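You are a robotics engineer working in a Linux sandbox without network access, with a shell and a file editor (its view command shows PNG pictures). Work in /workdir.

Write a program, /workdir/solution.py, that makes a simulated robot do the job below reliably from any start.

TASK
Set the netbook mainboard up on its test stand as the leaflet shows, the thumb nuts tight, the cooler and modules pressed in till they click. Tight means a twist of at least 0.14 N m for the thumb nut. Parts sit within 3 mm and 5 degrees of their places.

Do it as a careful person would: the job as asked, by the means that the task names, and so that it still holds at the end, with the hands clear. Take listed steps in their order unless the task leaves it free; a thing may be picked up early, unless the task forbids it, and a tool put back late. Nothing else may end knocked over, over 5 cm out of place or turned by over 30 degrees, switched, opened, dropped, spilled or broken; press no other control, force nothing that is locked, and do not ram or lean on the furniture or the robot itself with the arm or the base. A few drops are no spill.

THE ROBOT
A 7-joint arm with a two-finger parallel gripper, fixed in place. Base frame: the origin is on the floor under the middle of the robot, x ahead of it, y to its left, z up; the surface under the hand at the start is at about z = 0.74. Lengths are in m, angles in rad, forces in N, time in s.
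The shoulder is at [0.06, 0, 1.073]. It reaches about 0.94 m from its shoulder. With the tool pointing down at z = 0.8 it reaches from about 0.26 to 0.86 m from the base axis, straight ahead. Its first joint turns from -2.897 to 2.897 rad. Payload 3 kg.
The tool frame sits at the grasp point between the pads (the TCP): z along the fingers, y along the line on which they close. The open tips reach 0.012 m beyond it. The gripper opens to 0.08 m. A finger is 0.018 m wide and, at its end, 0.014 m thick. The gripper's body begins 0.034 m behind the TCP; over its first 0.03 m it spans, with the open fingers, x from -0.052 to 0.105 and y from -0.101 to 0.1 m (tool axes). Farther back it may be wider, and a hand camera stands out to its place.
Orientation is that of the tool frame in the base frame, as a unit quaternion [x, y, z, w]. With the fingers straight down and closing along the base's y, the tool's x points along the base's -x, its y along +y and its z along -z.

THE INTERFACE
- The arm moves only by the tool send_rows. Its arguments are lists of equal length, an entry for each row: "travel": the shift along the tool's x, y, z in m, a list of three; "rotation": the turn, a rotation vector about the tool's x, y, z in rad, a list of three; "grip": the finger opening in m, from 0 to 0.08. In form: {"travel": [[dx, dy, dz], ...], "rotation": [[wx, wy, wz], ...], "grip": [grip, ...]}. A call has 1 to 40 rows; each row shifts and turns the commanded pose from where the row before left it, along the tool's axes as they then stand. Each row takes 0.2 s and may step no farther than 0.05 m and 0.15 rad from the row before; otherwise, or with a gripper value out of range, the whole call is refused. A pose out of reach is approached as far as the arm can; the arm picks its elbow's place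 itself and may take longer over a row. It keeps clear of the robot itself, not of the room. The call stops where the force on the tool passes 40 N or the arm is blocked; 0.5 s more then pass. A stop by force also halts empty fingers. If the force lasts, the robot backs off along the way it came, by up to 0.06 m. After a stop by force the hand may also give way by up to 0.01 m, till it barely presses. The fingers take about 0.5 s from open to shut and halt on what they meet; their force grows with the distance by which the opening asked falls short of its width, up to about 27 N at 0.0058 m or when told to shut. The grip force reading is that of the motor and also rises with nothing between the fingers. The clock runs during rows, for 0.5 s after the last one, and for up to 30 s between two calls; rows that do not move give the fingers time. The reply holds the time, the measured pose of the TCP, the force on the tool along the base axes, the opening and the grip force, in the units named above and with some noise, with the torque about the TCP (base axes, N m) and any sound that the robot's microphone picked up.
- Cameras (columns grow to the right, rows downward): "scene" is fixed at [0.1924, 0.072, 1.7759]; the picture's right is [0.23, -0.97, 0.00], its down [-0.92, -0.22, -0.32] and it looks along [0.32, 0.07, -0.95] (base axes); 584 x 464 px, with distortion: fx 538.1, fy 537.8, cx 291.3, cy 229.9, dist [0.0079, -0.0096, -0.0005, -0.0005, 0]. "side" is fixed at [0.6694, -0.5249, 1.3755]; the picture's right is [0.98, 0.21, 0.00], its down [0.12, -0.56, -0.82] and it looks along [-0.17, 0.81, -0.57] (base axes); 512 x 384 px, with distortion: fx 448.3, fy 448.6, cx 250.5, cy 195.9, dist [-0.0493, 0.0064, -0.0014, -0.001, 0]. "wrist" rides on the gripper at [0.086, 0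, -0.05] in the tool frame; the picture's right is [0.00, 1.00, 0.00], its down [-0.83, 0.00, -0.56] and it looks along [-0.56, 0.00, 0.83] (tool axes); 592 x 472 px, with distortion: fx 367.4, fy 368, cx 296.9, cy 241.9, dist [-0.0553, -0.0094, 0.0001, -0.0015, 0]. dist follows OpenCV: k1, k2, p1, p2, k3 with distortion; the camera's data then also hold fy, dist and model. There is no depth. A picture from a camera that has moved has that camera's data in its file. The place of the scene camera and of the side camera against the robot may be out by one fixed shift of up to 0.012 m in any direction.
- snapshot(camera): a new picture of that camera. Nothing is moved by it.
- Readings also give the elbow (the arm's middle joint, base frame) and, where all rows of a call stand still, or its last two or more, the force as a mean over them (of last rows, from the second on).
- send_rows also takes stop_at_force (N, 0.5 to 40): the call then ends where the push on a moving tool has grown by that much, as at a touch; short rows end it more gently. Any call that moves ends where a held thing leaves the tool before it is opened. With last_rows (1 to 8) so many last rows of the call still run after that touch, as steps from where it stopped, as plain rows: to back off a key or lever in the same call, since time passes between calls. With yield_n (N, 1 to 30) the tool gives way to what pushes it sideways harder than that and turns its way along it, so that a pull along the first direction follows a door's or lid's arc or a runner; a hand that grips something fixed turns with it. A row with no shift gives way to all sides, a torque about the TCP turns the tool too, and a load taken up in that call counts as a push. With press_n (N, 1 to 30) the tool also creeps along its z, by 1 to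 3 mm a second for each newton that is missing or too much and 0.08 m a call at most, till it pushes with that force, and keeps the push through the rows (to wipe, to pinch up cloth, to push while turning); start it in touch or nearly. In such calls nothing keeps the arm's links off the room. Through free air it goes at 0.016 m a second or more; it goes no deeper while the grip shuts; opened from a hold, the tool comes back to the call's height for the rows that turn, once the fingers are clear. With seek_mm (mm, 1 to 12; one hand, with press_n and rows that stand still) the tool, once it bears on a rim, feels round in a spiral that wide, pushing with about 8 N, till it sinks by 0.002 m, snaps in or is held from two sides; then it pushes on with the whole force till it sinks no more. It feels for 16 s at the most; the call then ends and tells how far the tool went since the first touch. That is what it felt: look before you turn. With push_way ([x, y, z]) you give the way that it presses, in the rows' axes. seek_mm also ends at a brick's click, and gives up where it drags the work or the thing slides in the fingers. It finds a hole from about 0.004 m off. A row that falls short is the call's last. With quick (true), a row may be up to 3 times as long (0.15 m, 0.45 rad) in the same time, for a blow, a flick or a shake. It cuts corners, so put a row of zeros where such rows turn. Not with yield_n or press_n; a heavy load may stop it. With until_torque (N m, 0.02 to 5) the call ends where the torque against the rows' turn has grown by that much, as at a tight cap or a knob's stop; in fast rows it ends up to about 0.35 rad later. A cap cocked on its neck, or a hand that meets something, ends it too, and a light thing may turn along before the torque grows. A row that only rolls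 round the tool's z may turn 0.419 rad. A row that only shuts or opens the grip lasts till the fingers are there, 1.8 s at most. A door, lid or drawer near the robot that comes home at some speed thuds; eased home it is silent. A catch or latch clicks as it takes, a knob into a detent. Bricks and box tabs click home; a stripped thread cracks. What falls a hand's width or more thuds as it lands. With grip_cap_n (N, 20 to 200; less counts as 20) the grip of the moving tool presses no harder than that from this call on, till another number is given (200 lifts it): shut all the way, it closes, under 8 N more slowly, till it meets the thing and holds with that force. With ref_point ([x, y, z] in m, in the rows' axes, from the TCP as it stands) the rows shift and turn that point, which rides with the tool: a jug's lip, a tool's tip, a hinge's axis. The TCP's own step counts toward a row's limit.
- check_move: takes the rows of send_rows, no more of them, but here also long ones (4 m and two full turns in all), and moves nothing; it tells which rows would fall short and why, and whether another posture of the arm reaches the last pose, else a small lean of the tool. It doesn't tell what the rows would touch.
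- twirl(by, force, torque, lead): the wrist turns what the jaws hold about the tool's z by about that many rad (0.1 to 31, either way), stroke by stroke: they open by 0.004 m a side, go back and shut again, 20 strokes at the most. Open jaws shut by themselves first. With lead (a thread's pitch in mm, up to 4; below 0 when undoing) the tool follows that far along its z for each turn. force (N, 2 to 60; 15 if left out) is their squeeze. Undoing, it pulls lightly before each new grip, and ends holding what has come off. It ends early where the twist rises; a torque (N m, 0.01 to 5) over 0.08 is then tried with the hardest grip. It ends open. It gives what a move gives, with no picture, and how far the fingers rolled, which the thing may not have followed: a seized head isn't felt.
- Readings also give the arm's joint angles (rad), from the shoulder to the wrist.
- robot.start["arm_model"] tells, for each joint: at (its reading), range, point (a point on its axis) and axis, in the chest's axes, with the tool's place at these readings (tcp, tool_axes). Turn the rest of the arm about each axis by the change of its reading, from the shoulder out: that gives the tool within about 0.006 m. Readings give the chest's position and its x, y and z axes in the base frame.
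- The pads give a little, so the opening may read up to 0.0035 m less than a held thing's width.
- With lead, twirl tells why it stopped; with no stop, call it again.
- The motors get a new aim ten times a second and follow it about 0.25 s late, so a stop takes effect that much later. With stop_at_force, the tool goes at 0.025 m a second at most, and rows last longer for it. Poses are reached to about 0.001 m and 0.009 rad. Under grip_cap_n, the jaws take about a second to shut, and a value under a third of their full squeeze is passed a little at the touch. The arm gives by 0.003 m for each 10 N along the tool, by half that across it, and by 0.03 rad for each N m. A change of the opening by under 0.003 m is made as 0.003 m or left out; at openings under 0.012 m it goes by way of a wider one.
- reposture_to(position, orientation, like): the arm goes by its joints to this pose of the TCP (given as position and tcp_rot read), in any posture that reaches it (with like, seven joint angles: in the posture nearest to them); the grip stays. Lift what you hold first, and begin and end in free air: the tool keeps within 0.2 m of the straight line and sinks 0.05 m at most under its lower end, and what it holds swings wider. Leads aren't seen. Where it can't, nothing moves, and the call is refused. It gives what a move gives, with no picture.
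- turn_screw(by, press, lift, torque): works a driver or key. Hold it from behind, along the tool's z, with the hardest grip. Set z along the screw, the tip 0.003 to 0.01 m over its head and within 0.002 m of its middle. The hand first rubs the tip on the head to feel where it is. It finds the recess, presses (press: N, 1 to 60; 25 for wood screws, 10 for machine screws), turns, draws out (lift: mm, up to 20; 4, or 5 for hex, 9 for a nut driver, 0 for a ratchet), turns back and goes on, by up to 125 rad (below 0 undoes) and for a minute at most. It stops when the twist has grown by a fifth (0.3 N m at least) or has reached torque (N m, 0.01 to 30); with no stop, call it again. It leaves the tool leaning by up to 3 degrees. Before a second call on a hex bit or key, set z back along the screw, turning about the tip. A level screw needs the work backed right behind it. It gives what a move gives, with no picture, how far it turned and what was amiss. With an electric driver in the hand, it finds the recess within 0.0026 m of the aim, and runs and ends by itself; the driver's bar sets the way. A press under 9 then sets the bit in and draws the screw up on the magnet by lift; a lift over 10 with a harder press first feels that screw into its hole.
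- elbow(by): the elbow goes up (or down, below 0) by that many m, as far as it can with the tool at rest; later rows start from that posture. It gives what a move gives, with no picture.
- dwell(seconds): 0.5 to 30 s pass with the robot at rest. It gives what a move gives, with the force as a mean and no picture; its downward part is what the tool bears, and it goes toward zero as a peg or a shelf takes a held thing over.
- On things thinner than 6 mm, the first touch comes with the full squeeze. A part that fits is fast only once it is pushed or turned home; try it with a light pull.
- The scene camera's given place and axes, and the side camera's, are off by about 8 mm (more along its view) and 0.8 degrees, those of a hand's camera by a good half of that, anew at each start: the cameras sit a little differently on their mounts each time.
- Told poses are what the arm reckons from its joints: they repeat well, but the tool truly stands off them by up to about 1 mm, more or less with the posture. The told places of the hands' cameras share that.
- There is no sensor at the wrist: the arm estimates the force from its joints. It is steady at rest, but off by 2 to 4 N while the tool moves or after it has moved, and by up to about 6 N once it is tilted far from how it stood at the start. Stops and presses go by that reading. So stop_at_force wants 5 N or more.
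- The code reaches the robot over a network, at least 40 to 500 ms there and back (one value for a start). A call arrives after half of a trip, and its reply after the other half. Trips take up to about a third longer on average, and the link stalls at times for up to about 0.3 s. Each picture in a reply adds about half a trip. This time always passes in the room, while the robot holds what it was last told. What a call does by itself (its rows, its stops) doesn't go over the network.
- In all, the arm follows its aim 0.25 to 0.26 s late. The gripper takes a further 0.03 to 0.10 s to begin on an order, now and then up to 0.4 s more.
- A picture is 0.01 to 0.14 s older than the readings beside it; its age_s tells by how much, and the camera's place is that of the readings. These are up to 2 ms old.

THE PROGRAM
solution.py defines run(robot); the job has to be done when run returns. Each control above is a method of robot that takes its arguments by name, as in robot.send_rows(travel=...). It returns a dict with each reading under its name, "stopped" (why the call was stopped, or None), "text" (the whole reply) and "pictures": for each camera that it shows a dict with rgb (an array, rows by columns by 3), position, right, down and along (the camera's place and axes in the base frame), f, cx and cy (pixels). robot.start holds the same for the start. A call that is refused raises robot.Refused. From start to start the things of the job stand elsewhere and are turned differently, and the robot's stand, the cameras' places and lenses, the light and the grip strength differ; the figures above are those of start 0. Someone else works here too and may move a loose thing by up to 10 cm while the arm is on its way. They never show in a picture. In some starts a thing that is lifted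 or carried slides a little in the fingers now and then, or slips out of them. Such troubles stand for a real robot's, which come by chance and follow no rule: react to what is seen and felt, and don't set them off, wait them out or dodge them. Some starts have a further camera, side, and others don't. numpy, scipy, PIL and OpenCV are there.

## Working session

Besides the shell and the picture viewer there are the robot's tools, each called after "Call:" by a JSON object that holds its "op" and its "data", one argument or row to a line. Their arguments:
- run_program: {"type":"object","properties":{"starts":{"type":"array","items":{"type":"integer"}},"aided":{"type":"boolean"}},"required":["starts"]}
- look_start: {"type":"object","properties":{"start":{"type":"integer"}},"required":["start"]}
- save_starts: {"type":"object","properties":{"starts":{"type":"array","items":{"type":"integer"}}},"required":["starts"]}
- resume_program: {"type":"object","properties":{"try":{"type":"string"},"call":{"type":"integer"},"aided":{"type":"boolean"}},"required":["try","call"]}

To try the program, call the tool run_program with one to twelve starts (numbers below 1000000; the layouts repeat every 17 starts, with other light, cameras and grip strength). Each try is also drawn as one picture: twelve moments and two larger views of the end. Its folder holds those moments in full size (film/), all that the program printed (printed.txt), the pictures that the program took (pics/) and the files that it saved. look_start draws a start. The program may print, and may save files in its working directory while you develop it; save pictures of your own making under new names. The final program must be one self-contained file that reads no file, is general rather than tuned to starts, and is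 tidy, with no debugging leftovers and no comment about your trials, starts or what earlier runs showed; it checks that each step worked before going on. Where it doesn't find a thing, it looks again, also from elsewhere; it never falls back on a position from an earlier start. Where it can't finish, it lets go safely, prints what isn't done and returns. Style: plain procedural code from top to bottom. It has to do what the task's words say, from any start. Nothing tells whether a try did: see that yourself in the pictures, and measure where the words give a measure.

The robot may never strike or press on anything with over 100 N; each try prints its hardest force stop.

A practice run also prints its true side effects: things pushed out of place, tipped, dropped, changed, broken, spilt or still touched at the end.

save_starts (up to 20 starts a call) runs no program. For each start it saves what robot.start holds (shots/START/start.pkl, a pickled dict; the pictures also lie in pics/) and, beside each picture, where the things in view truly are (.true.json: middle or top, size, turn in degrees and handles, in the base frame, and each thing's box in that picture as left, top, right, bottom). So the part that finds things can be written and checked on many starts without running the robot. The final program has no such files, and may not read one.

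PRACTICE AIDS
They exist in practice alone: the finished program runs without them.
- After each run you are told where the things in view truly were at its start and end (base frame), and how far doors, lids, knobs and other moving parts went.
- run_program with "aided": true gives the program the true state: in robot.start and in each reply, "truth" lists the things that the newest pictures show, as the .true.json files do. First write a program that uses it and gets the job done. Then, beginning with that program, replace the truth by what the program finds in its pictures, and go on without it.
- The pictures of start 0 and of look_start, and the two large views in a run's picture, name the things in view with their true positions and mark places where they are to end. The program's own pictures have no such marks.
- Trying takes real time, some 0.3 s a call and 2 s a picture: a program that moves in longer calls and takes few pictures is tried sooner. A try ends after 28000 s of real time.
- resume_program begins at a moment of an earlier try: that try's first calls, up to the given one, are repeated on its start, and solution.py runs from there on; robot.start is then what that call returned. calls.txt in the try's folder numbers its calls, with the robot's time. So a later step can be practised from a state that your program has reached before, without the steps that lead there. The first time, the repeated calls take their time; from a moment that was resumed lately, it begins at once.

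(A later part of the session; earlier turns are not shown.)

```bash
cd /workdir && cat src/a_base* src/a_shapes* src/b_arm*
```

```text
"""Sets the netbook mainboard up on its test stand. Lengths are in mm, angles in rad."""
from types import SimpleNamespace

import cv2
import numpy as np
from numpy import pi
from numpy.linalg import inv, norm
from scipy.ndimage import gaussian_filter
from scipy.optimize import least_squares
from scipy.spatial import ConvexHull
from scipy.spatial.transform import Rotation

UP = np.array([0.0, 0.0, 1.0])
SHOULDER = np.array([60.0, 0.0, 1073.0])
TABLE_HEIGHT = 740.0
PLATE_HEIGHT = 8.0

job = SimpleNamespace()


class Trouble(Exception):
    """A step did not work out."""


class Lost(Exception):
    """The job cannot go on."""


class Slipped(Trouble):
    """The held part has left the fingers."""


# ---------------------------------------------------------------- geometry

def frame(x=0.0, y=0.0, z=0.0, yaw=0.0, pitch=0.0, roll=0.0):
    pose = np.eye(4)
    pose[:3, :3] = Rotation.from_euler("ZYX", [yaw, pitch, roll]).as_matrix()
    pose[:3, 3] = x, y, z
    return pose


def offset(values):
    """A pose from a shift and a rotation vector."""
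    pose = np.eye(4)
    pose[:3, :3] = Rotation.from_rotvec(values[3:]).as_matrix()
    pose[:3, 3] = values[:3]
    return pose


def difference(start, end):
    """The shift and rotation vector that lead from one pose to another, in the first one's axes."""
    step = inv(start) @ end
    return np.r_[step[:3, 3], Rotation.from_matrix(step[:3, :3]).as_rotvec()]


def shifted(pose, shift):
    pose = pose.copy()
    pose[:3, 3] += shift
    return pose


def apply(pose, points):
    return np.asarray(points, float) @ pose[:3, :3].T + pose[:3, 3]


def unit(vector):
    return vector / (norm(vector, axis=-1, keepdims=True) + 1e-12)


def wrap(angle, middle=0.0):
    return (angle - middle + pi) % (2 * pi) - pi + middle


def heading(pose):
    """The yaw of a part or of the hand, read from its y axis."""
    return np.arctan2(-pose[0, 1], pose[1, 1])


def lean_of(pose):
    return np.arccos(np.clip(pose[2, 2], -1, 1))


def bearing(point):
    return np.arctan2(point[1] - SHOULDER[1], point[0] - SHOULDER[0])


def hand_pose(point, yaw, tilt=0.0):
    """Fingers down and the camera looking along yaw; a positive tilt lowers the camera."""
    return frame(*point, yaw=yaw, pitch=pi - tilt)


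def prism(outline, bottom, top):
    """A solid as two rings of corners; the outline runs counter-clockwise."""
    return np.array([[[x, y, z] for x, y in outline] for z in (bottom, top)], float)


def box(x, y, width, depth, bottom, top):
    return prism([(x + i * width / 2, y + j * depth / 2) for i, j in ((-1, -1), (1, -1), (1, 1), (-1, 1))], bottom, top)


def cylinder(x, y, radius, bottom, top):
    return prism([(x + radius * np.cos(a), y + radius * np.sin(a)) for a in np.arange(24) * pi / 12], bottom, top)


def patch(x, y, width, depth, level):
    """A flat face, which shows from above only."""
    return box(x, y, width, depth, level, level)[1]


def disc(x, y, radius, level):
    return cylinder(x, y, radius, level, level)[1]


def both_faces(solid):
    return [solid[1], solid[0, ::-1]]


def stood_up(*pieces):
    """Pieces that were drawn lying on their backs, raised to face along -y."""
    return [apply(frame(roll=pi / 2), piece) for piece in pieces]


def card(height, notch, *faces):
    outline = [(-10, 0), (notch - 1, 0), (notch - 1, 3.5), (notch + 1, 3.5), (notch + 1, 0), (10, 0),
               (10, 7.3), (11, 7.3), (11, height), (-11, height), (-11, 7.3), (-10, 7.3)]
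    return stood_up(*both_faces(prism(outline, -0.6, 0.6)), *faces)


def corners_of(shape):
    return np.vstack([piece.reshape(-1, 3) for piece in shape])


# ---------------------------------------------------------------- the things, each as solids and faces

STUDS = [(-66, -42), (66, -42), (-66, 42), (66, 42)]
SHAPES = {
    "spacer": [cylinder(0, 0, 6.5, 0.3, 12), *both_faces(cylinder(0, 0, 6.5, 0, 12)),
               *both_faces(cylinder(0, 0, 2.75, 0, 12))],
    "nut": [cylinder(0, 0, 10, 4.7, 13), *both_faces(cylinder(0, 0, 10, 4.7, 13)),
            *both_faces(cylinder(0, 0, 2.4, 0, 13)), disc(0, 0, 6, 0)[::-1]],
    "heat sink": [box(0, 0, 40, 40, 0, 22)] + [patch(0, y, 40, 2, 22) for y in np.linspace(-19, 19, 9)],
    "fan": [box(0, 0, 40, 40, 5, 15), disc(0, 0, 18.7, 15), disc(0, 0, 7.15, 15)]
           + [apply(frame(yaw=k * pi / 2), box(22.5, 0, 0, 16, 0, 13)) for k in range(4)],
    "board": [box(0, 0, 156, 108, -2, 0), box(-24, 0, 45, 45, 0, 7), box(14, 12, 6, 72.4, 0, 6),
              box(35, 12, 6, 72.4, 0, 6), box(-24, 43, 25.2, 6.4, 0, 6), box(-24, -43, 25.2, 6.4, 0, 6),
              box(24, -44, 25.2, 6.4, 0, 6), box(-66, 0, 9.2, 14.5, 0, 6), box(60, 0, 8.8, 16, 0, 11)]
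             + [disc(x, y, 6, 0) for x, y in STUDS],
    "memory module": stood_up(*both_faces(box(0, 15, 67.6, 30, -0.6, 0.6)), patch(-14.5, 19, 29.3, 12.4, 1.8),
                              patch(9, 19, 11, 16.5, 1.7), patch(24.3, 19, 11, 16.5, 1.7)),
    "drive card": card(42, 5, patch(0, 24.85, 19.7, 29.5, 2.4)),
    "radio card": card(30, -5, patch(0, 18.7, 19.5, 16.6, 2.4)),
    "fault display": card(34, 1.5, patch(0, 20.8, 19.2, 20, 2.4)),
    "boot stick": stood_up(box(0, 29, 17, 34, -3.3, 3.3), box(0, 6, 12, 12, -2.25, 2.25)),
    "clock battery": stood_up(cylinder(0, 18, 10.4, -2.4, 2.4), box(0, 4.5, 9, 9, -2.3, 2.3)),
    "rack": [box(0, 0, 92, 170, 0, 10)],
    "leaflet": [apply(frame(y=-40, roll=pi / 3), box(0, 50, 420, 100, 0, 0))],
    "rest": [box(-51, 0, 12, 64, -24, -2), box(51, 0, 12, 64, -24, -2), box(0, 0, 90, 24, -24, -18)],
    "stand": [box(0, 0, 189, 149, -8, 0)] + [cylinder(x, y + 5, 2.5, 0, 20.4) for x, y in STUDS],
}
RACK_SLOTS = [("memory module", 0, 34), ("memory module", 0, 70), ("drive card", -26, -2), ("radio card", 26, -2),
              ("fault display", -26, -38), ("boot stick", 26, -38), ("clock battery", 0, -72)]

# Where the fingers take a part: its width between them, the grasp point, and the hand's yaws against the part.
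ROUND, SQUARE, EDGEWISE = np.arange(24) * pi / 12, np.arange(4) * pi / 2, (pi / 2, -pi / 2)
GRIPS = {
    "spacer": (12.5, (0, 0, 15), ROUND),
    "nut": (19.6, (0, 0, 16.5), ROUND),
    "board": (41.5, (17, 0, 15), EDGEWISE),
    "heat sink": (40, (0, 0, 22), SQUARE),
    "fan": (45, (0, 0, 16), SQUARE),
    "memory module": (67.6, (0, 0, 25), EDGEWISE),
    "drive card": (22, (0, 0, 34), EDGEWISE),
    "radio card": (22, (0, 0, 25), EDGEWISE),
    "fault display": (22, (0, 0, 27), EDGEWISE),
    "boot stick": (17, (0, 0, 37), EDGEWISE),
    "clock battery": (20.5, (0, 0, 22), EDGEWISE),
}


def new_thing(name, pose, fixed=False, slot=None):
    """A thing is fixed once it is fitted, and has strayed once it may lie in any way."""
    return SimpleNamespace(name=name, pose=pose, fixed=fixed, slot=slot, strayed=False)


def forget(thing):
    job.things = [other for other in job.things if other is not thing]


def is_card(thing):
    return any(thing.name == slot[0] for slot in RACK_SLOTS)


def bounds(name):
    """The middle and the size of the box around a thing."""
    corners = corners_of(SHAPES[name])
    return (corners.max(0) + corners.min(0)) / 2, corners.max(0) - corners.min(0)


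def hull_corners(name):
    corners = corners_of(SHAPES[name])
    return corners[ConvexHull(corners, qhull_options="QJ").vertices]


def skeleton(name):
    """Points along the edges of a thing, for judging the room around it."""
    if name == "leaflet":
        x, along = np.meshgrid(np.arange(-215, 216, 10), np.arange(0, 330, 10))
        return apply(frame(y=-40, roll=pi / 3), np.c_[x.ravel(), along.ravel(), 0 * x.ravel()])
    rings = [ring for piece in SHAPES[name] for ring in piece.reshape(-1, *piece.shape[-2:])]
    points = np.vstack([np.linspace(a, b, int(norm(b - a) / 3) + 2) for ring in rings
                        for a, b in zip(ring, np.roll(ring, 1, axis=0))])
    return points[np.unique(np.round(points / 2), axis=0, return_index=True)[1]]


SKELETONS = {name: skeleton(name) for name in SHAPES}


# ---------------------------------------------------------------- moving the arm

def note(reply):
    job.reading = reply
    job.tool = offset(np.r_[1000 * np.array(reply["position"]), Rotation.from_quat(reply["tcp_rot"]).as_rotvec()])
    job.gap = 1000 * reply["finger_gap"]
    heard = str(reply.get("heard"))
    job.clicked = "snap" in heard or "click" in heard or (job.clicked and "pop" not in heard)


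def is_holding(thing):
    return job.reading["finger_force"] > 8 and abs(job.gap - GRIPS[thing.name][0]) < 3


def send(poses, loaded=False, **options):
    """Runs the tool through the poses, one to a row. Tells whether it got through unstopped."""
    for first in range(0, len(poses), 40):
        batch = poses[first:first + 40]
        rows = np.array([difference(a, b) for a, b in zip([job.aim] + batch, batch)])
        note(job.robot.send_rows(travel=(rows[:, :3] / 1000).tolist(), rotation=rows[:, 3:].tolist(),
                                 grip=[job.opening / 1000] * len(rows), **options))
        job.aim = job.tool if job.reading["stopped"] else batch[-1]
        if job.held is not None and not is_holding(job.held):
            raise Slipped(f"the {job.held.name} slipped out of the fingers")
        if job.reading["stopped"]:
            return False
    if not loaded:
        # The joints stick a little, so one reading corrects the commanded pose only in part.
        error = difference(job.aim, job.tool)
        job.aim = job.aim @ offset(error * (1.0 if norm(error[:3]) > 2.5 else 0.25))
    return True


def line(start, goal, step):
    change = difference(start, goal)
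    count = int(max(norm(change[:3]) / step, norm(change[3:]) / 0.13)) + 1
    return [start @ offset(change * (k + 1) / count) for k in range(count)]


def move(goal, step=30.0, **options):
    return send(line(job.aim, goal, step), **options)


def set_fingers(opening):
    job.opening = opening
    send([job.aim], loaded=True)


def comfort(pose):
    """How far the joints stay from their limits with the elbow upright; below 0 is out of reach."""
    axis = pose[:3, 2]
    flange = pose[:3, 3] - 207 * axis - SHOULDER
    outward = unit(flange * [1, 1, 0])
    link = unit(outward - axis * (outward @ axis))
    for _ in range(4):
        wrist = flange - 88 * link
        span = norm(wrist)
        outward = unit(wrist * [1, 1, 0])
        bend = np.arccos(np.clip((392.8 ** 2 + span ** 2 - 326.6 ** 2) / (2 * 392.8 * span), -1, 1))
        dip = np.arctan2(-wrist[2], wrist @ outward) + bend + 0.2116
        forearm = outward * np.cos(dip) - UP * np.sin(dip)
        link = unit(forearm - axis * (forearm @ axis))
        link = link if link @ outward > 0 else -link
    roll = np.arccos(np.clip(np.cross(link, axis) @ np.cross(UP, outward), -1, 1))
    pitch = np.arctan2(forearm @ link, forearm @ axis)
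    spin = wrap(np.arctan2(link @ pose[:3, 1], -link @ pose[:3, 0]), -0.785)
    return min((716 - span) / 60, (span - 222) / 60, 0.9 - roll, pitch + 0.35, spin + 3.58, 1.98 - spin)


def stance(pose):
    """A hand pose as place, lean and spin, of which the spin follows the last joint."""
    lean = np.cross(-UP, pose[:3, 2])
    lean = unit(lean) * np.arcsin(min(norm(lean), 1.0))
    yaw = heading(offset(np.r_[0, 0, 0, -lean]) @ pose)
    return np.r_[pose[:3, 3], lean, wrap(yaw - bearing(pose[:3, 3]), 0.785)]


def sweep(start, goal):
    """Poses along a line that keeps off the robot's base and turns the hand the way its joint allows."""
    first, last = stance(start), stance(goal)
    nearest = min(340, norm((first[:3] - SHOULDER)[:2]), norm((last[:3] - SHOULDER)[:2]))
    turn = abs(last[6] - first[6]) + abs(wrap(bearing(last) - bearing(first))) + norm(last[3:6] - first[3:6])
    count = int(max(norm(last[:3] - first[:3]) / (40 if job.held is None else 14), turn / 0.13)) + 1
    poses = [start]
    for k in range(1, count + 1):
        now = first + (last - first) * k / count
        radial = (now[:3] - SHOULDER) * [1, 1, 0]
        point = now[:3] + unit(radial) * max(0, nearest - norm(radial))
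        pose = offset(np.r_[point, now[3:6]]) @ hand_pose((0, 0, 0), now[6] + bearing(point))
        poses += line(poses[-1], pose, 48)
    return poses[1:]


def obstacles(names=None, without=None):
    return np.vstack([np.zeros((0, 3))] + [apply(thing.pose, SKELETONS[thing.name]) for thing in job.things
                                           if thing is not without and (names is None or thing.name in names)])


def clearance(pose, opening, points):
    """The least distance between the points and the hand, taken as boxes that reach back up the arm."""
    x, y, z = apply(inv(pose), points).T
    finger = (-9.5, 9.5, opening / 2, opening / 2 + 15 + 0.75 * np.clip(-6 - z, 0, 16), 12.2)
    least = 99.0
    for x0, x1, y0, y1, front in (finger, (-24, 24, -1, 102, -34), (-33, 33, -1, 102, -55), (-53, 0, -1, 25, -42),
                                  (74, 111, -1, 15, -42), (0, 90, -1, 8, -62), (-50, 85, -1, 70, -105)):
        gaps = np.stack([np.maximum(x0 - x, x - x1), np.maximum(y0 - abs(y), abs(y) - y1), z - front])
        least = (norm(np.maximum(gaps, 0), axis=0) + np.minimum(gaps.max(0), 0)).min(initial=least)
    return least


def ground(points, margin):
    """How high the table, or what stands on it, reaches within the margin around each point."""
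    corner = points.reshape(-1, 3).min(0)[:2] - margin - 2
    cells = (points[..., :2] - corner).astype(int)
    heights = np.full(cells.reshape(-1, 2).max(0)[::-1] + margin + 2, job.table, np.float32)
    solids = [apply(thing.pose, piece.reshape(-1, 3)) for thing in job.things if thing.name != "leaflet"
              for piece in SHAPES[thing.name]]
    for solid in sorted(solids, key=lambda solid: solid[:, 2].max()):
        cv2.fillConvexPoly(heights, cv2.convexHull((solid[:, :2] - corner).astype(np.int32)), solid[:, 2].max())
    heights = cv2.dilate(heights, cv2.getStructuringElement(cv2.MORPH_ELLIPSE, (2 * margin + 1,) * 2))
    return heights[cells[..., 1], cells[..., 0]]


def finger_tips(opening):
    return np.array([[x, side * (opening / 2 + y), 12.2] for x in (-9, 9) for side in (-1, 1) for y in (0, 14)])


def underside():
    """The foremost points of the hand and of what it holds, in the hand's axes."""
    body = [[x, y, -34] for x in (-24, 24) for y in range(-100, 101, 20)]
    body += [[x, y, z] for x, z in ((-52, -43), (74, -55), (96, -43)) for y in (-14, 14)]
    load = [] if job.held is None else [apply(job.hold, SKELETONS[job.held.name])]
    return np.vstack([finger_tips(job.opening), body] + load)


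def raised(pose, level):
    return shifted(pose, UP * max(0, level - apply(pose, underside())[:, 2].min()))


def plan_route(stops):
    """Up, along the stops and over what is in the way; a load stays low, so that it cannot fall far."""
    if job.held is None:
        stops = [raised(pose, job.table + 80) for pose in stops]
    track = [stops[0]] + [pose for a, b in zip(stops, stops[1:]) for pose in sweep(a, b)]
    if job.held is not None:
        places = np.array([pose[:3, 3] for pose in track])
        points = np.array([apply(pose, underside()) for pose in track])
        room_to_slide = max(11, 12 - apply(job.hold, SKELETONS[job.held.name])[:, 2].min())
        needed = places[:, 2] + (ground(points, 16) + room_to_slide - points[..., 2]).max(1)
        needed[[0, -1]] = np.maximum(needed, places[:, 2])[[0, -1]]
        way = np.r_[0, np.cumsum(norm(np.diff(places[:, :2], axis=0), axis=1))]
        levels = (needed - 0.7 * np.maximum(abs(way - way[:, None]) - 8, 0)).max(1)
        track = [shifted(pose, UP * (level - pose[2, 3])) for pose, level in zip(track, levels)]
    climb = line(job.aim, track[0], 15 if job.held is None else 5)
    return climb + [pose for a, b in zip(track, track[1:]) for pose in line(a, b, 48)]


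def travel(goal):
    """Goes to a pose at or above the goal, drawing back from the leaflet on the way where need be."""
    routes = [plan_route([job.aim, goal])]
    for thing in job.things:
        for margin in (60, 110, 160) if thing.name == "leaflet" else ():
            via = [shifted(pose, -thing.pose[:3, 1] * max(0, apply(inv(thing.pose), pose[:3, 3])[1] + margin))
                   for pose in (job.aim, goal)]
            routes.append(plan_route([job.aim, *via, goal]))
    leaflet = obstacles(["leaflet"])
    route = max(routes, key=lambda poses: min([20] + [clearance(pose, 80, leaflet) for pose in poses]))
    if not send(route):
        log('travel stopped', job.reading["stopped"])  # dbg
        raise Trouble("the arm was stopped on its way")
    joints = job.reading["joint angles"]
    if abs(joints[2] * np.sin(joints[1])) > 0.15:
        note(job.robot.elbow(by=0.3))
        job.aim = job.tool
        move(route[-1])
```

```bash
cd /workdir && cat src/c_see* src/d_stand* src/e_survey*
```

```text
# ---------------------------------------------------------------- pictures

COLOUR_BINS = (90, 90, 14)


def make_view(picture):
    axes = np.c_[picture["right"], picture["down"], picture["along"]]
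    told = offset(np.r_[1000 * np.array(picture["position"]), Rotation.from_matrix(axes).as_rotvec()])
    image = picture["rgb"].astype(np.float32)
    return SimpleNamespace(image=image, told=told, pose=told, dist=picture.get("dist", np.zeros(5)),
                           focal=np.array([picture["f"], picture.get("fy", picture["f"])]),
                           centre=np.array([picture["cx"], picture["cy"]]),
                           free=np.ones(image.shape[:2], np.float32), edges=edge_map(image))


def edge_map(image):
    """Sharp edges of any contrast as unit vectors at twice their angle, so that their sign drops out."""
    smooth = cv2.GaussianBlur(np.sqrt(image + 4), (0, 0), 0.7)
    slope = cv2.Scharr(smooth, -1, 1, 0) + 1j * cv2.Scharr(smooth, -1, 0, 1)
    detail = smooth - cv2.GaussianBlur(smooth, (0, 0), 2.5)
    edges = 1.5 * (slope * (cv2.Scharr(detail, -1, 1, 0) + 1j * cv2.Scharr(detail, -1, 0, 1))).sum(2)
    energy = (abs(slope) ** 2).sum(2)
    edges /= cv2.blur(cv2.dilate(energy, np.ones((5, 5))), (3, 3)) + 8 * np.median(energy) + 5
    return np.dstack([edges.real, edges.imag]).astype(np.float32)


def project(view, points):
    local = apply(inv(view.pose), points)
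    depth = np.maximum(local[..., 2], 1.0)
    x, y = local[..., 0] / depth, local[..., 1] / depth
    k1, k2, p1, p2, _ = view.dist
    r = np.minimum(x * x + y * y, 2.0)
    gain = 1 + r * (k1 + r * k2)
    return np.stack([x * gain + 2 * p1 * x * y + p2 * (r + 2 * x * x),
                     y * gain + 2 * p2 * x * y + p1 * (r + 2 * y * y)], -1) * view.focal + view.centre


def sample(image, pixels):
    return cv2.remap(image, pixels.astype(np.float32), None, cv2.INTER_LINEAR)


def look():
    """A picture of the hand's camera, with the fingers masked out."""
    view = make_view(job.robot.snapshot(camera="wrist")["pictures"]["wrist"])
    view.pose = view.told @ job.eye
    for side in (-1, 1):
        finger = [[x, side * (job.gap / 2 + y), z] for x in (-11 if job.held is None else 5, 11)
                  for y, z in ((0, 13.5), (16, 13.5), (29, -20), (29, -40), (0, -40))]
        pixels = project(view, apply(job.tool, finger)).astype(np.int32)
        cv2.fillConvexPoly(view.free, cv2.convexHull(pixels), 0)
    view.free = cv2.erode(view.free, np.ones((3, 3)), borderValue=0)
    return view


def cover(view, pieces, margin):
    """The pixels that some solids and faces cover, widened or narrowed by a margin."""
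    mask = np.zeros_like(view.free)
    for piece in pieces:
        points = piece[apply(inv(view.pose), piece)[..., 2] > 20]
        if len(points):
            cv2.fillConvexPoly(mask, cv2.convexHull(project(view, points).astype(np.int32)), 1)
    return (cv2.dilate if margin > 0 else cv2.erode)(mask, np.ones((2 * abs(margin) + 1,) * 2))


def colour_counts(view, mask):
    """Each pixel's bin by hue and lightness, and how often each bin occurs under the mask."""
    red, green, blue = np.moveaxis(np.log(cv2.blur(view.image, (3, 3)) + 12), -1, 0)
    bins = [25 * (red - green) + 45, 25 * (blue - green) + 45, 4 * green - 9]
    bins = np.ravel_multi_index([values.astype(int) for values in bins], COLOUR_BINS, mode="clip")
    counts = np.bincount(bins.ravel(), (mask * view.free).ravel(), np.prod(COLOUR_BINS))
    return bins, gaussian_filter(counts.reshape(COLOUR_BINS), (0.8, 0.8, 1.2)).ravel()


def learn_colours(thing, views):
    for view in views:
        mask = cover(view, [apply(thing.pose, piece) for piece in SHAPES[thing.name]], -1)
        job.colours[thing.name] = job.colours.get(thing.name, 0) + colour_counts(view, mask)[1].astype(np.float32)


def colour_share(view, name):
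    """How much the colour of each pixel speaks for a part."""
    bins, scene = colour_counts(view, 1)
    part = job.colours[name] / job.colours[name].sum()
    return (part / (part + 3 * scene / scene.sum() + 1e-5))[bins]


def grid(pose, width, depth, step):
    """Points on the xy plane of a pose; rows run along its y."""
    x, y = np.meshgrid(np.arange(-width / 2, width / 2 + step / 2, step),
                       np.arange(-depth / 2, depth / 2 + step / 2, step))
    return apply(pose, np.dstack([x, y, 0 * x]))


def best_rectangle(feature, step, width, depth):
    """Where a map is high within a rectangle and low around it: score, row and column, turn."""
    reach = int((np.hypot(width, depth) / 2 + 16) / step)
    y, x = np.mgrid[-reach:reach + 1, -reach:reach + 1] * step
    found = []
    for turn in np.radians(np.arange(0, 180, 3)):
        outside = np.maximum(abs(x * np.cos(turn) + y * np.sin(turn)) - width / 2,
                             abs(y * np.cos(turn) - x * np.sin(turn)) - depth / 2)
        inner, rim = outside < 0, (outside > 0) & (outside < 16)
        scores = cv2.filter2D(feature, -1, (inner / inner.sum() - rim / rim.sum()).astype(np.float32))
        found.append((scores.max(), np.unravel_index(scores.argmax(), scores.shape), turn))
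    return max(found)


def outline(view, shape, pose, spacing):
    """Visible points on the outlines of a shape's pieces, with their normals in the picture."""
    points, normals = [np.zeros((1, 3))], [np.zeros((1, 2))]
    for piece in shape:
        corners = piece.reshape(-1, 3)
        pixels = project(view, apply(pose, corners)).astype(np.float32)
        if piece.ndim == 2 and cv2.contourArea(pixels, oriented=True) > 0:
            continue
        hull = np.arange(len(piece)) if piece.ndim == 2 else cv2.convexHull(pixels, returnPoints=False).ravel()
        hull = np.r_[hull, hull[0]]
        sides = np.diff(pixels[hull], axis=0)
        way = np.r_[0, np.cumsum(norm(sides, axis=1) + 1e-6)]
        count = int(np.clip(way[-1] / spacing, 6, 600))
        stops = (np.arange(count) + 0.5) * way[-1] / count
        points.append(np.stack([np.interp(stops, way, corners[hull, k]) for k in range(3)], -1))
        normals.append(unit(sides[np.searchsorted(way, stops) - 1]) @ [[0, 1], [-1, 0]])
    points, normals = np.vstack(points), np.vstack(normals)
    seen = sample(view.free, project(view, apply(pose, points))[None])[0] > 0.99
    return points[seen], normals[seen]


def edge_strength(edges, pixels, normals):
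    values = sample(edges, pixels)
    return values[..., 0] * (normals[..., 0] ** 2 - normals[..., 1] ** 2) + values[..., 1] * 2 * normals.prod(-1)


def search(views, shape, pose, reach, pivot=None):
    """Tries a grid of poses; reach holds the largest shifts and turns along the pivot's axes."""
    pivot = pose if pivot is None else pivot
    density = max(view.focal[0] / norm(view.pose[:3, 3] - pose[:3, 3]) for view in views)
    step = max(1.5 / density, max(reach[:3]) / 12)
    size = norm(apply(inv(pivot) @ pose, corners_of(shape)), axis=1).max()
    counts = np.ceil(np.array(reach) / step * [1, 1, 1, size, size, size]).astype(int)
    spans = [np.linspace(-r, r, 2 * n + 1) for r, n in zip(reach, counts)]
    shifts = np.stack(np.meshgrid(*spans[:3]), -1).reshape(-1, 3) @ pivot[:3, :3].T
    maps = [cv2.GaussianBlur(view.edges * view.free[..., None], (0, 0), 0.5 * step * density) for view in views]
    best = -np.inf, pose
    for turn in np.stack(np.meshgrid(*spans[3:]), -1).reshape(-1, 3):
        turned = pivot @ offset(np.r_[0, 0, 0, turn]) @ inv(pivot) @ pose
        scores, count = np.zeros(len(shifts)), 1
        for view, edges in zip(views, maps):
            points, normals = outline(view, shape, turned, max(3, size * density / 12))
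            if len(points):
                scores += edge_strength(edges, project(view, apply(turned, points) + shifts[:, None]), normals).sum(1)
                count += len(points)
        if scores.max() / count > best[0]:
            best = scores.max() / count, shifted(turned, shifts[scores.argmax()])
    return best[1]


def nearest_edges(view, shape, pose, window):
    """For the points of an outline: the nearest edge across it, and how clear that edge is."""
    points, normals = outline(view, shape, pose, 3)
    if not len(points):
        return points, normals, normals, np.zeros(0)
    pixels = project(view, apply(pose, points))
    steps = np.arange(-4, 4.1, 0.25)[:, None]
    strength = np.maximum(edge_strength(view.edges, pixels + steps[..., None] * normals, normals), 0)
    likely = strength * np.exp(-0.5 * (steps / window) ** 2)
    peak = strength * (abs(steps - steps[likely.argmax(0), 0]) < 1.3) + 1e-9
    return points, normals, pixels + ((peak * steps).sum(0) / peak.sum(0))[:, None] * normals, likely.max(0)


def refine(views, shape, pose, slack, pivot=None):
    """Draws a pose onto the edges; slack tells how far it may be off. Gives it with the share that fits."""
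    pivot = pose if pivot is None else pivot
    slack, values = np.array(slack, float), np.zeros(6)

    def posed(trial):
        return pivot @ offset(trial * slack) @ inv(pivot) @ pose

    def errors(trial):
        now = posed(trial)
        return np.concatenate([((project(view, apply(now, points)) - pixels) * normals).sum(1) * clear
                               for view, points, normals, pixels, clear in pairs] + [0.1 * trial] * 30)

    for window in (2.5, 1.5, 1.5):
        pairs = [(view, *nearest_edges(view, shape, posed(values), window)) for view in views]
        values = least_squares(errors, values, loss="soft_l1", f_scale=0.3, xtol=1e-4, ftol=1e-4).x
    clear = np.concatenate([nearest_edges(view, shape, posed(values), 1.0)[3] for view in views])
    return posed(values), clear.sum() / (len(clear) + 8)


def evidence(views, shape, pose):
    """How much of an outline lies on edges, less what finds none. Lines that coincide count once."""
    total = 0
    for view in views:
        _, _, pixels, clear = nearest_edges(view, shape, pose, 1.0)
        total += (clear[np.unique(np.round(pixels / 2.5), axis=0, return_index=True)[1]] - 0.1).sum()
    return total


def locate(views, shape, pose, reach, turn):
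    """The pose of a thing that stands near a guess, and how well it fits."""
    views = [view for view in views if len(outline(view, shape, pose, 6)[0]) > 3]
    if not views:
        return pose, 0.0
    pose = search(views, shape, pose, (reach, reach, 0, 0, 0, turn))
    return refine(views, shape, pose, (3, 3, 0, 0, 0, min(turn, 0.1)))


# ---------------------------------------------------------------- the stand and the camera's mount

SCREWS = np.array([[x, y, 0.0] for x in (-86, 86) for y in (-66, 66)])


def guess_stand(view, around):
    """The dark, colourless patch of a picture that is most like the stand's plate."""
    points = grid(frame(around[0], around[1], TABLE_HEIGHT + 5), 1000, 1000, 4)
    pixels = project(view, points)
    seen = sample(view.free, pixels) > 0.99
    colour = np.log(sample(cv2.blur(view.image, (3, 3)), pixels) + 8)
    green = colour @ [-0.5, 1, -0.5]
    colour -= np.median(colour[seen & (green >= np.percentile(green[seen], 75))], axis=0)
    plate = np.clip(-4 * colour.mean(2), 0, 1) * np.clip(colour @ [7, -14, 7], 0, 1)
    _, cell, turn = best_rectangle(np.where(seen, plate, 0.4).astype(np.float32), 4, 189, 149)
    return frame(*points[cell][:2], TABLE_HEIGHT + PLATE_HEIGHT, turn)


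def find_screws(view, stand, reach):
    """Pairs of a screw of the stand and its pixel."""
    y, x = np.mgrid[-28:29, -28:29] * 0.2
    ring = cv2.GaussianBlur(((np.hypot(x, y) < 4.1) & (np.hypot(x, y) > 1.3)).astype(np.float32), (0, 0), 2.5)
    found = []
    for screw in SCREWS:
        points = grid(stand @ frame(*screw), 2 * reach + 12, 2 * reach + 12, 0.2)
        pixels = project(view, points)
        scores = cv2.matchTemplate(sample(view.image.mean(2), pixels), ring, cv2.TM_CCOEFF_NORMED)
        scores *= cv2.erode(sample(view.free, pixels), np.ones((45, 45)))[28:-28, 28:-28]
        if scores.max() > 0.75:
            found.append((screw, pixels[28:-28, 28:-28][np.unravel_index(scores.argmax(), scores.shape)]))
    return found


def adjust(views, reach):
    """Fits the stand's pose and the camera's seat on its mount to the screws; gives their errors in pixels."""
    seen = [(view, screw, pixel) for view in views for screw, pixel in find_screws(view, job.stand, reach)]
    level = TABLE_HEIGHT + PLATE_HEIGHT

    def errors(values):
        job.eye, job.stand = offset(values[:6]), frame(*values[6:])
        for view in views:
            view.pose = view.told @ job.eye
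        misses = [project(view, apply(job.stand, screw)) - pixel for view, screw, pixel in seen]
        return np.concatenate(misses + [values[:6] / [20, 20, 20, 0.04, 0.04, 0.04], [(values[8] - level) / 2]])

    start = np.r_[difference(np.eye(4), job.eye), job.stand[:3, 3], heading(job.stand)]
    scale = [1, 1, 1, 0.005, 0.005, 0.005, 1, 1, 1, 0.005]
    for spread in (3.0, 0.4):
        start = least_squares(errors, start, x_scale=scale, loss="cauchy", f_scale=spread).x
    return norm(errors(start)[:2 * len(seen)].reshape(-1, 2), axis=1)


def find_stand():
    scene = make_view(job.robot.start["pictures"]["scene"])
    vantages = [guess_stand(scene, (550, 150))[:3, 3]]
    vantages += [SHOULDER + [520 * np.cos(a), 520 * np.sin(a), 0] for a in (0.6, 0.0, 1.2, -0.6, -1.2)]
    for point in vantages:
        for _ in range(2):
            radius = np.clip(norm((point - SHOULDER)[:2]) - 100, 360, 700)
            yaw = bearing(point)
            travel(hand_pose(SHOULDER + [radius * np.cos(yaw), radius * np.sin(yaw), -20], yaw))
            view = look()
            job.stand, job.eye = guess_stand(view, point), np.eye(4)
            point = job.stand[:3, 3]
            if (adjust([view], 12) < 1.5).sum() >= 3:
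                lettering = [sample(view.image, project(view, grid(job.stand @ frame(y=y), 100, 8, 1))).mean()
                             for y in (-64, 64)]
                job.stand = job.stand @ frame(yaw=pi * (lettering[1] > lettering[0]))
                return view
    raise Trouble("the test stand was not found")


def calibrate(first_view):
    """Looks at the stand's screws from all round and at several heights and leans."""
    views = [first_view]
    middle = job.stand[:3, 3]
    spins = [wrap(heading(job.stand) + k * pi / 2 - bearing(middle), 0.785) for k in range(4)]
    for yaw in np.clip(sorted(spins), -1.75, 3.3) + bearing(middle):
        ahead = np.array([np.cos(yaw), np.sin(yaw), 0])
        sideways = abs(np.cos(yaw - heading(job.stand))) > 0.7
        for height, back, tilt in ((165, 25, 0.0), (115, 15, 0.0), (130, 50, 0.3), (110, 15, -0.4)):
            pose = hand_pose(middle + height * UP - back * ahead, yaw, tilt)
            if comfort(pose) > 0.05 and not (tilt and sideways):
                travel(pose)
                views.append(look())
        adjust(views, 14)
    misses = adjust(views, 3)
    if (misses < 1.0).sum() < 16:
        raise Trouble("the hand's camera could not be calibrated on the stand")
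    job.table = job.stand[2, 3] - PLATE_HEIGHT
    job.things = [new_thing("stand", job.stand, fixed=True)]
    job.board = job.stand @ frame(0, 5, 14)
    log('stand', job.stand[:3, 3], np.degrees(heading(job.stand)).round(2), (difference(np.eye(4), job.eye) * [1, 1, 1, 1e3, 1e3, 1e3]).round(1), len(views), len(misses), np.median(misses).round(2), misses.max().round(1))  # dbg


# ---------------------------------------------------------------- finding the loose things

SURVEY_STEP = 2.0
# For each thing: the colour that marks it, the size of that patch, its level, the turns to try, and how many there are.
LOOSE = {
    "leaflet": ("paper", 420, 80, 0, (0, pi), 1),
    "board": ("blue", 156, 108, 24, (0, pi), 1),
    "rack": ("dark", 92, 170, 0, (0, pi), 1),
    "heat sink": ("warm", 42, 42, 0, SQUARE[:2], 1),
    "fan": ("dark", 42, 42, 0, (0, pi / 8, pi / 4, -pi / 8), 1),
    "nut": ("warm", 19, 19, 0, (0,), 4),
    "spacer": ("white", 12, 12, 0, (0,), 4),
}


def survey_views(turn):
    views = []
    for x, y in ((0, 110), (-260, 110), (-260, -130), (0, -130), (260, -130), (260, 110)):
        target = apply(job.stand, (x, y, 0))
        yaws = heading(job.stand) + pi / 2 + turn + np.array([0, 0.5, -0.5, 1, -1, 1.5, -1.5, 2, -2, 3])
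        poses = [hand_pose(target + [-85 * np.cos(yaw), -85 * np.sin(yaw), 285 if turn else 262], yaw) for yaw in yaws]
        pose = max(poses, key=lambda pose: min(comfort(pose), 0.15))
        if comfort(pose) > 0:
            travel(pose)
            views.append(look())
    return views


def colour_maps(views, points):
    """A plan of the table from above, split into the colours of the things. Also gives the table's extent."""
    total, weights = 0, 1e-9
    for view in views:
        pixels = project(view, points)
        weight = (sample(view.free, pixels) * unit(view.pose[:3, 3] - points)[..., 2] ** 10)[..., None]
        total, weights = total + weight * sample(cv2.blur(view.image, (2, 2)), pixels), weights + weight
    colour = np.log(total / weights + 6)
    green = np.minimum(colour[..., 1] - colour[..., 0], colour[..., 1] - colour[..., 2])
    colour -= np.median(colour[green > np.percentile(green, 70)], axis=0)
    red, blue, light = colour[..., 0] - colour[..., 1], colour[..., 2] - colour[..., 1], colour.mean(2)

    bare = cv2.erode((cv2.blur(np.hypot(red, blue), (3, 3)) < 0.08).astype(np.uint8), np.ones((7, 7)))
    labels = cv2.connectedComponents(bare)[1]
    large = np.flatnonzero(np.bincount(labels.ravel())[1:] > 1500) + 1
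    table = np.zeros_like(bare)
    cv2.fillConvexPoly(table, cv2.convexHull(cv2.findNonZero(np.isin(labels, large).astype(np.uint8))), 1)

    def above(values, low, span):
        return np.clip((values - low) / span, 0, 1)

    warm, cold = above(red - blue, 0.2, 0.25), above(blue - red, 0.25, 0.25)
    grey = above(red + blue, 0.05, 0.12) * (1 - warm)
    maps = {"warm": warm, "blue": cold, "dark": above(-light, 0.35, 0.3) * (1 - cold) * (1 - warm),
            "white": grey * above(light, -0.1, 0.3), "paper": np.maximum(grey, cold)}
    return {name: (values * cv2.dilate(table, np.ones((13, 13)))).astype(np.float32)
            for name, values in maps.items()}, table


def racked_shape(name):
    return [np.maximum(piece, [-99, -99, 6]) for piece in SHAPES[name]]


def slot_pose(rack, x, y):
    return rack @ frame(x, y + 0.5, 4, roll=0.05)


def full_shape(name):
    """The rack is told from its reverse by what still stands in it."""
    if name != "rack":
        return SHAPES[name]
    return SHAPES[name] + [apply(slot_pose(np.eye(4), x, y), piece) for item, x, y in job.racked
                           for piece in racked_shape(item)]


def survey(views):
    """Finds everything that is not yet fitted."""
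    points = grid(job.stand @ frame(0, 10, -2), 840, 600, SURVEY_STEP)
    maps, table = colour_maps(views, points)
    job.bare = points[cv2.erode(table, np.ones((31, 31)), borderValue=0) > 0]
    job.things = [thing for thing in job.things if thing.fixed or thing.strayed]

    def strike_out(pose, width, depth):
        x, y, _ = np.moveaxis(apply(inv(pose), points), -1, 0)
        for values in maps.values():
            values[(abs(x) < width / 2) & (abs(y) < depth / 2)] = 0

    strike_out(job.stand, 197, 157)
    for thing in job.things:
        if thing.name == "rest":
            strike_out(thing.pose, 126, 76)
        if thing.strayed:
            strike_out(thing.pose, *bounds(thing.name)[1][:2] + 16)
    for name, (colour, width, depth, level, turns, count) in LOOSE.items():
        wanted = count - sum(thing.name == name for thing in job.things)
        for _ in range(wanted + 2):
            if wanted == 0:
                break
            match, cell, turn = best_rectangle(maps[colour], SURVEY_STEP, width, depth)
            if match < 0.2:
                break
            guesses = [frame(*points[cell][:2], job.table + level, heading(job.stand) + turn + extra) for extra in turns]
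            pose, fit = max((locate(views, full_shape(name), guess, 14, 0 if len(turns) == 1 else 0.2 if width < 50 else 0.06)
                             for guess in guesses), key=lambda result: result[1])
            log(' ', name, apply(inv(job.stand), pose[:3, 3]).round(0), np.degrees(wrap(heading(pose) - heading(job.stand))).round(), 'match %.2f fit %.2f' % (match, fit))  # dbg
            if fit < 0.2:
                maps[colour][max(cell[0] - 8, 0):cell[0] + 8, max(cell[1] - 8, 0):cell[1] + 8] = 0
                continue
            wanted -= 1
            job.things.append(new_thing(name, pose))
            learn_colours(job.things[-1], views if name in GRIPS else [])
            if name == "leaflet":
                strike_out(pose @ frame(y=150), 450, 390)
            else:
                strike_out(pose, width + 16, depth + 16)
            if name == "rack":
                job.things += [new_thing(slot[0], slot_pose(pose, *slot[1:]), slot=slot) for slot in job.racked]
```

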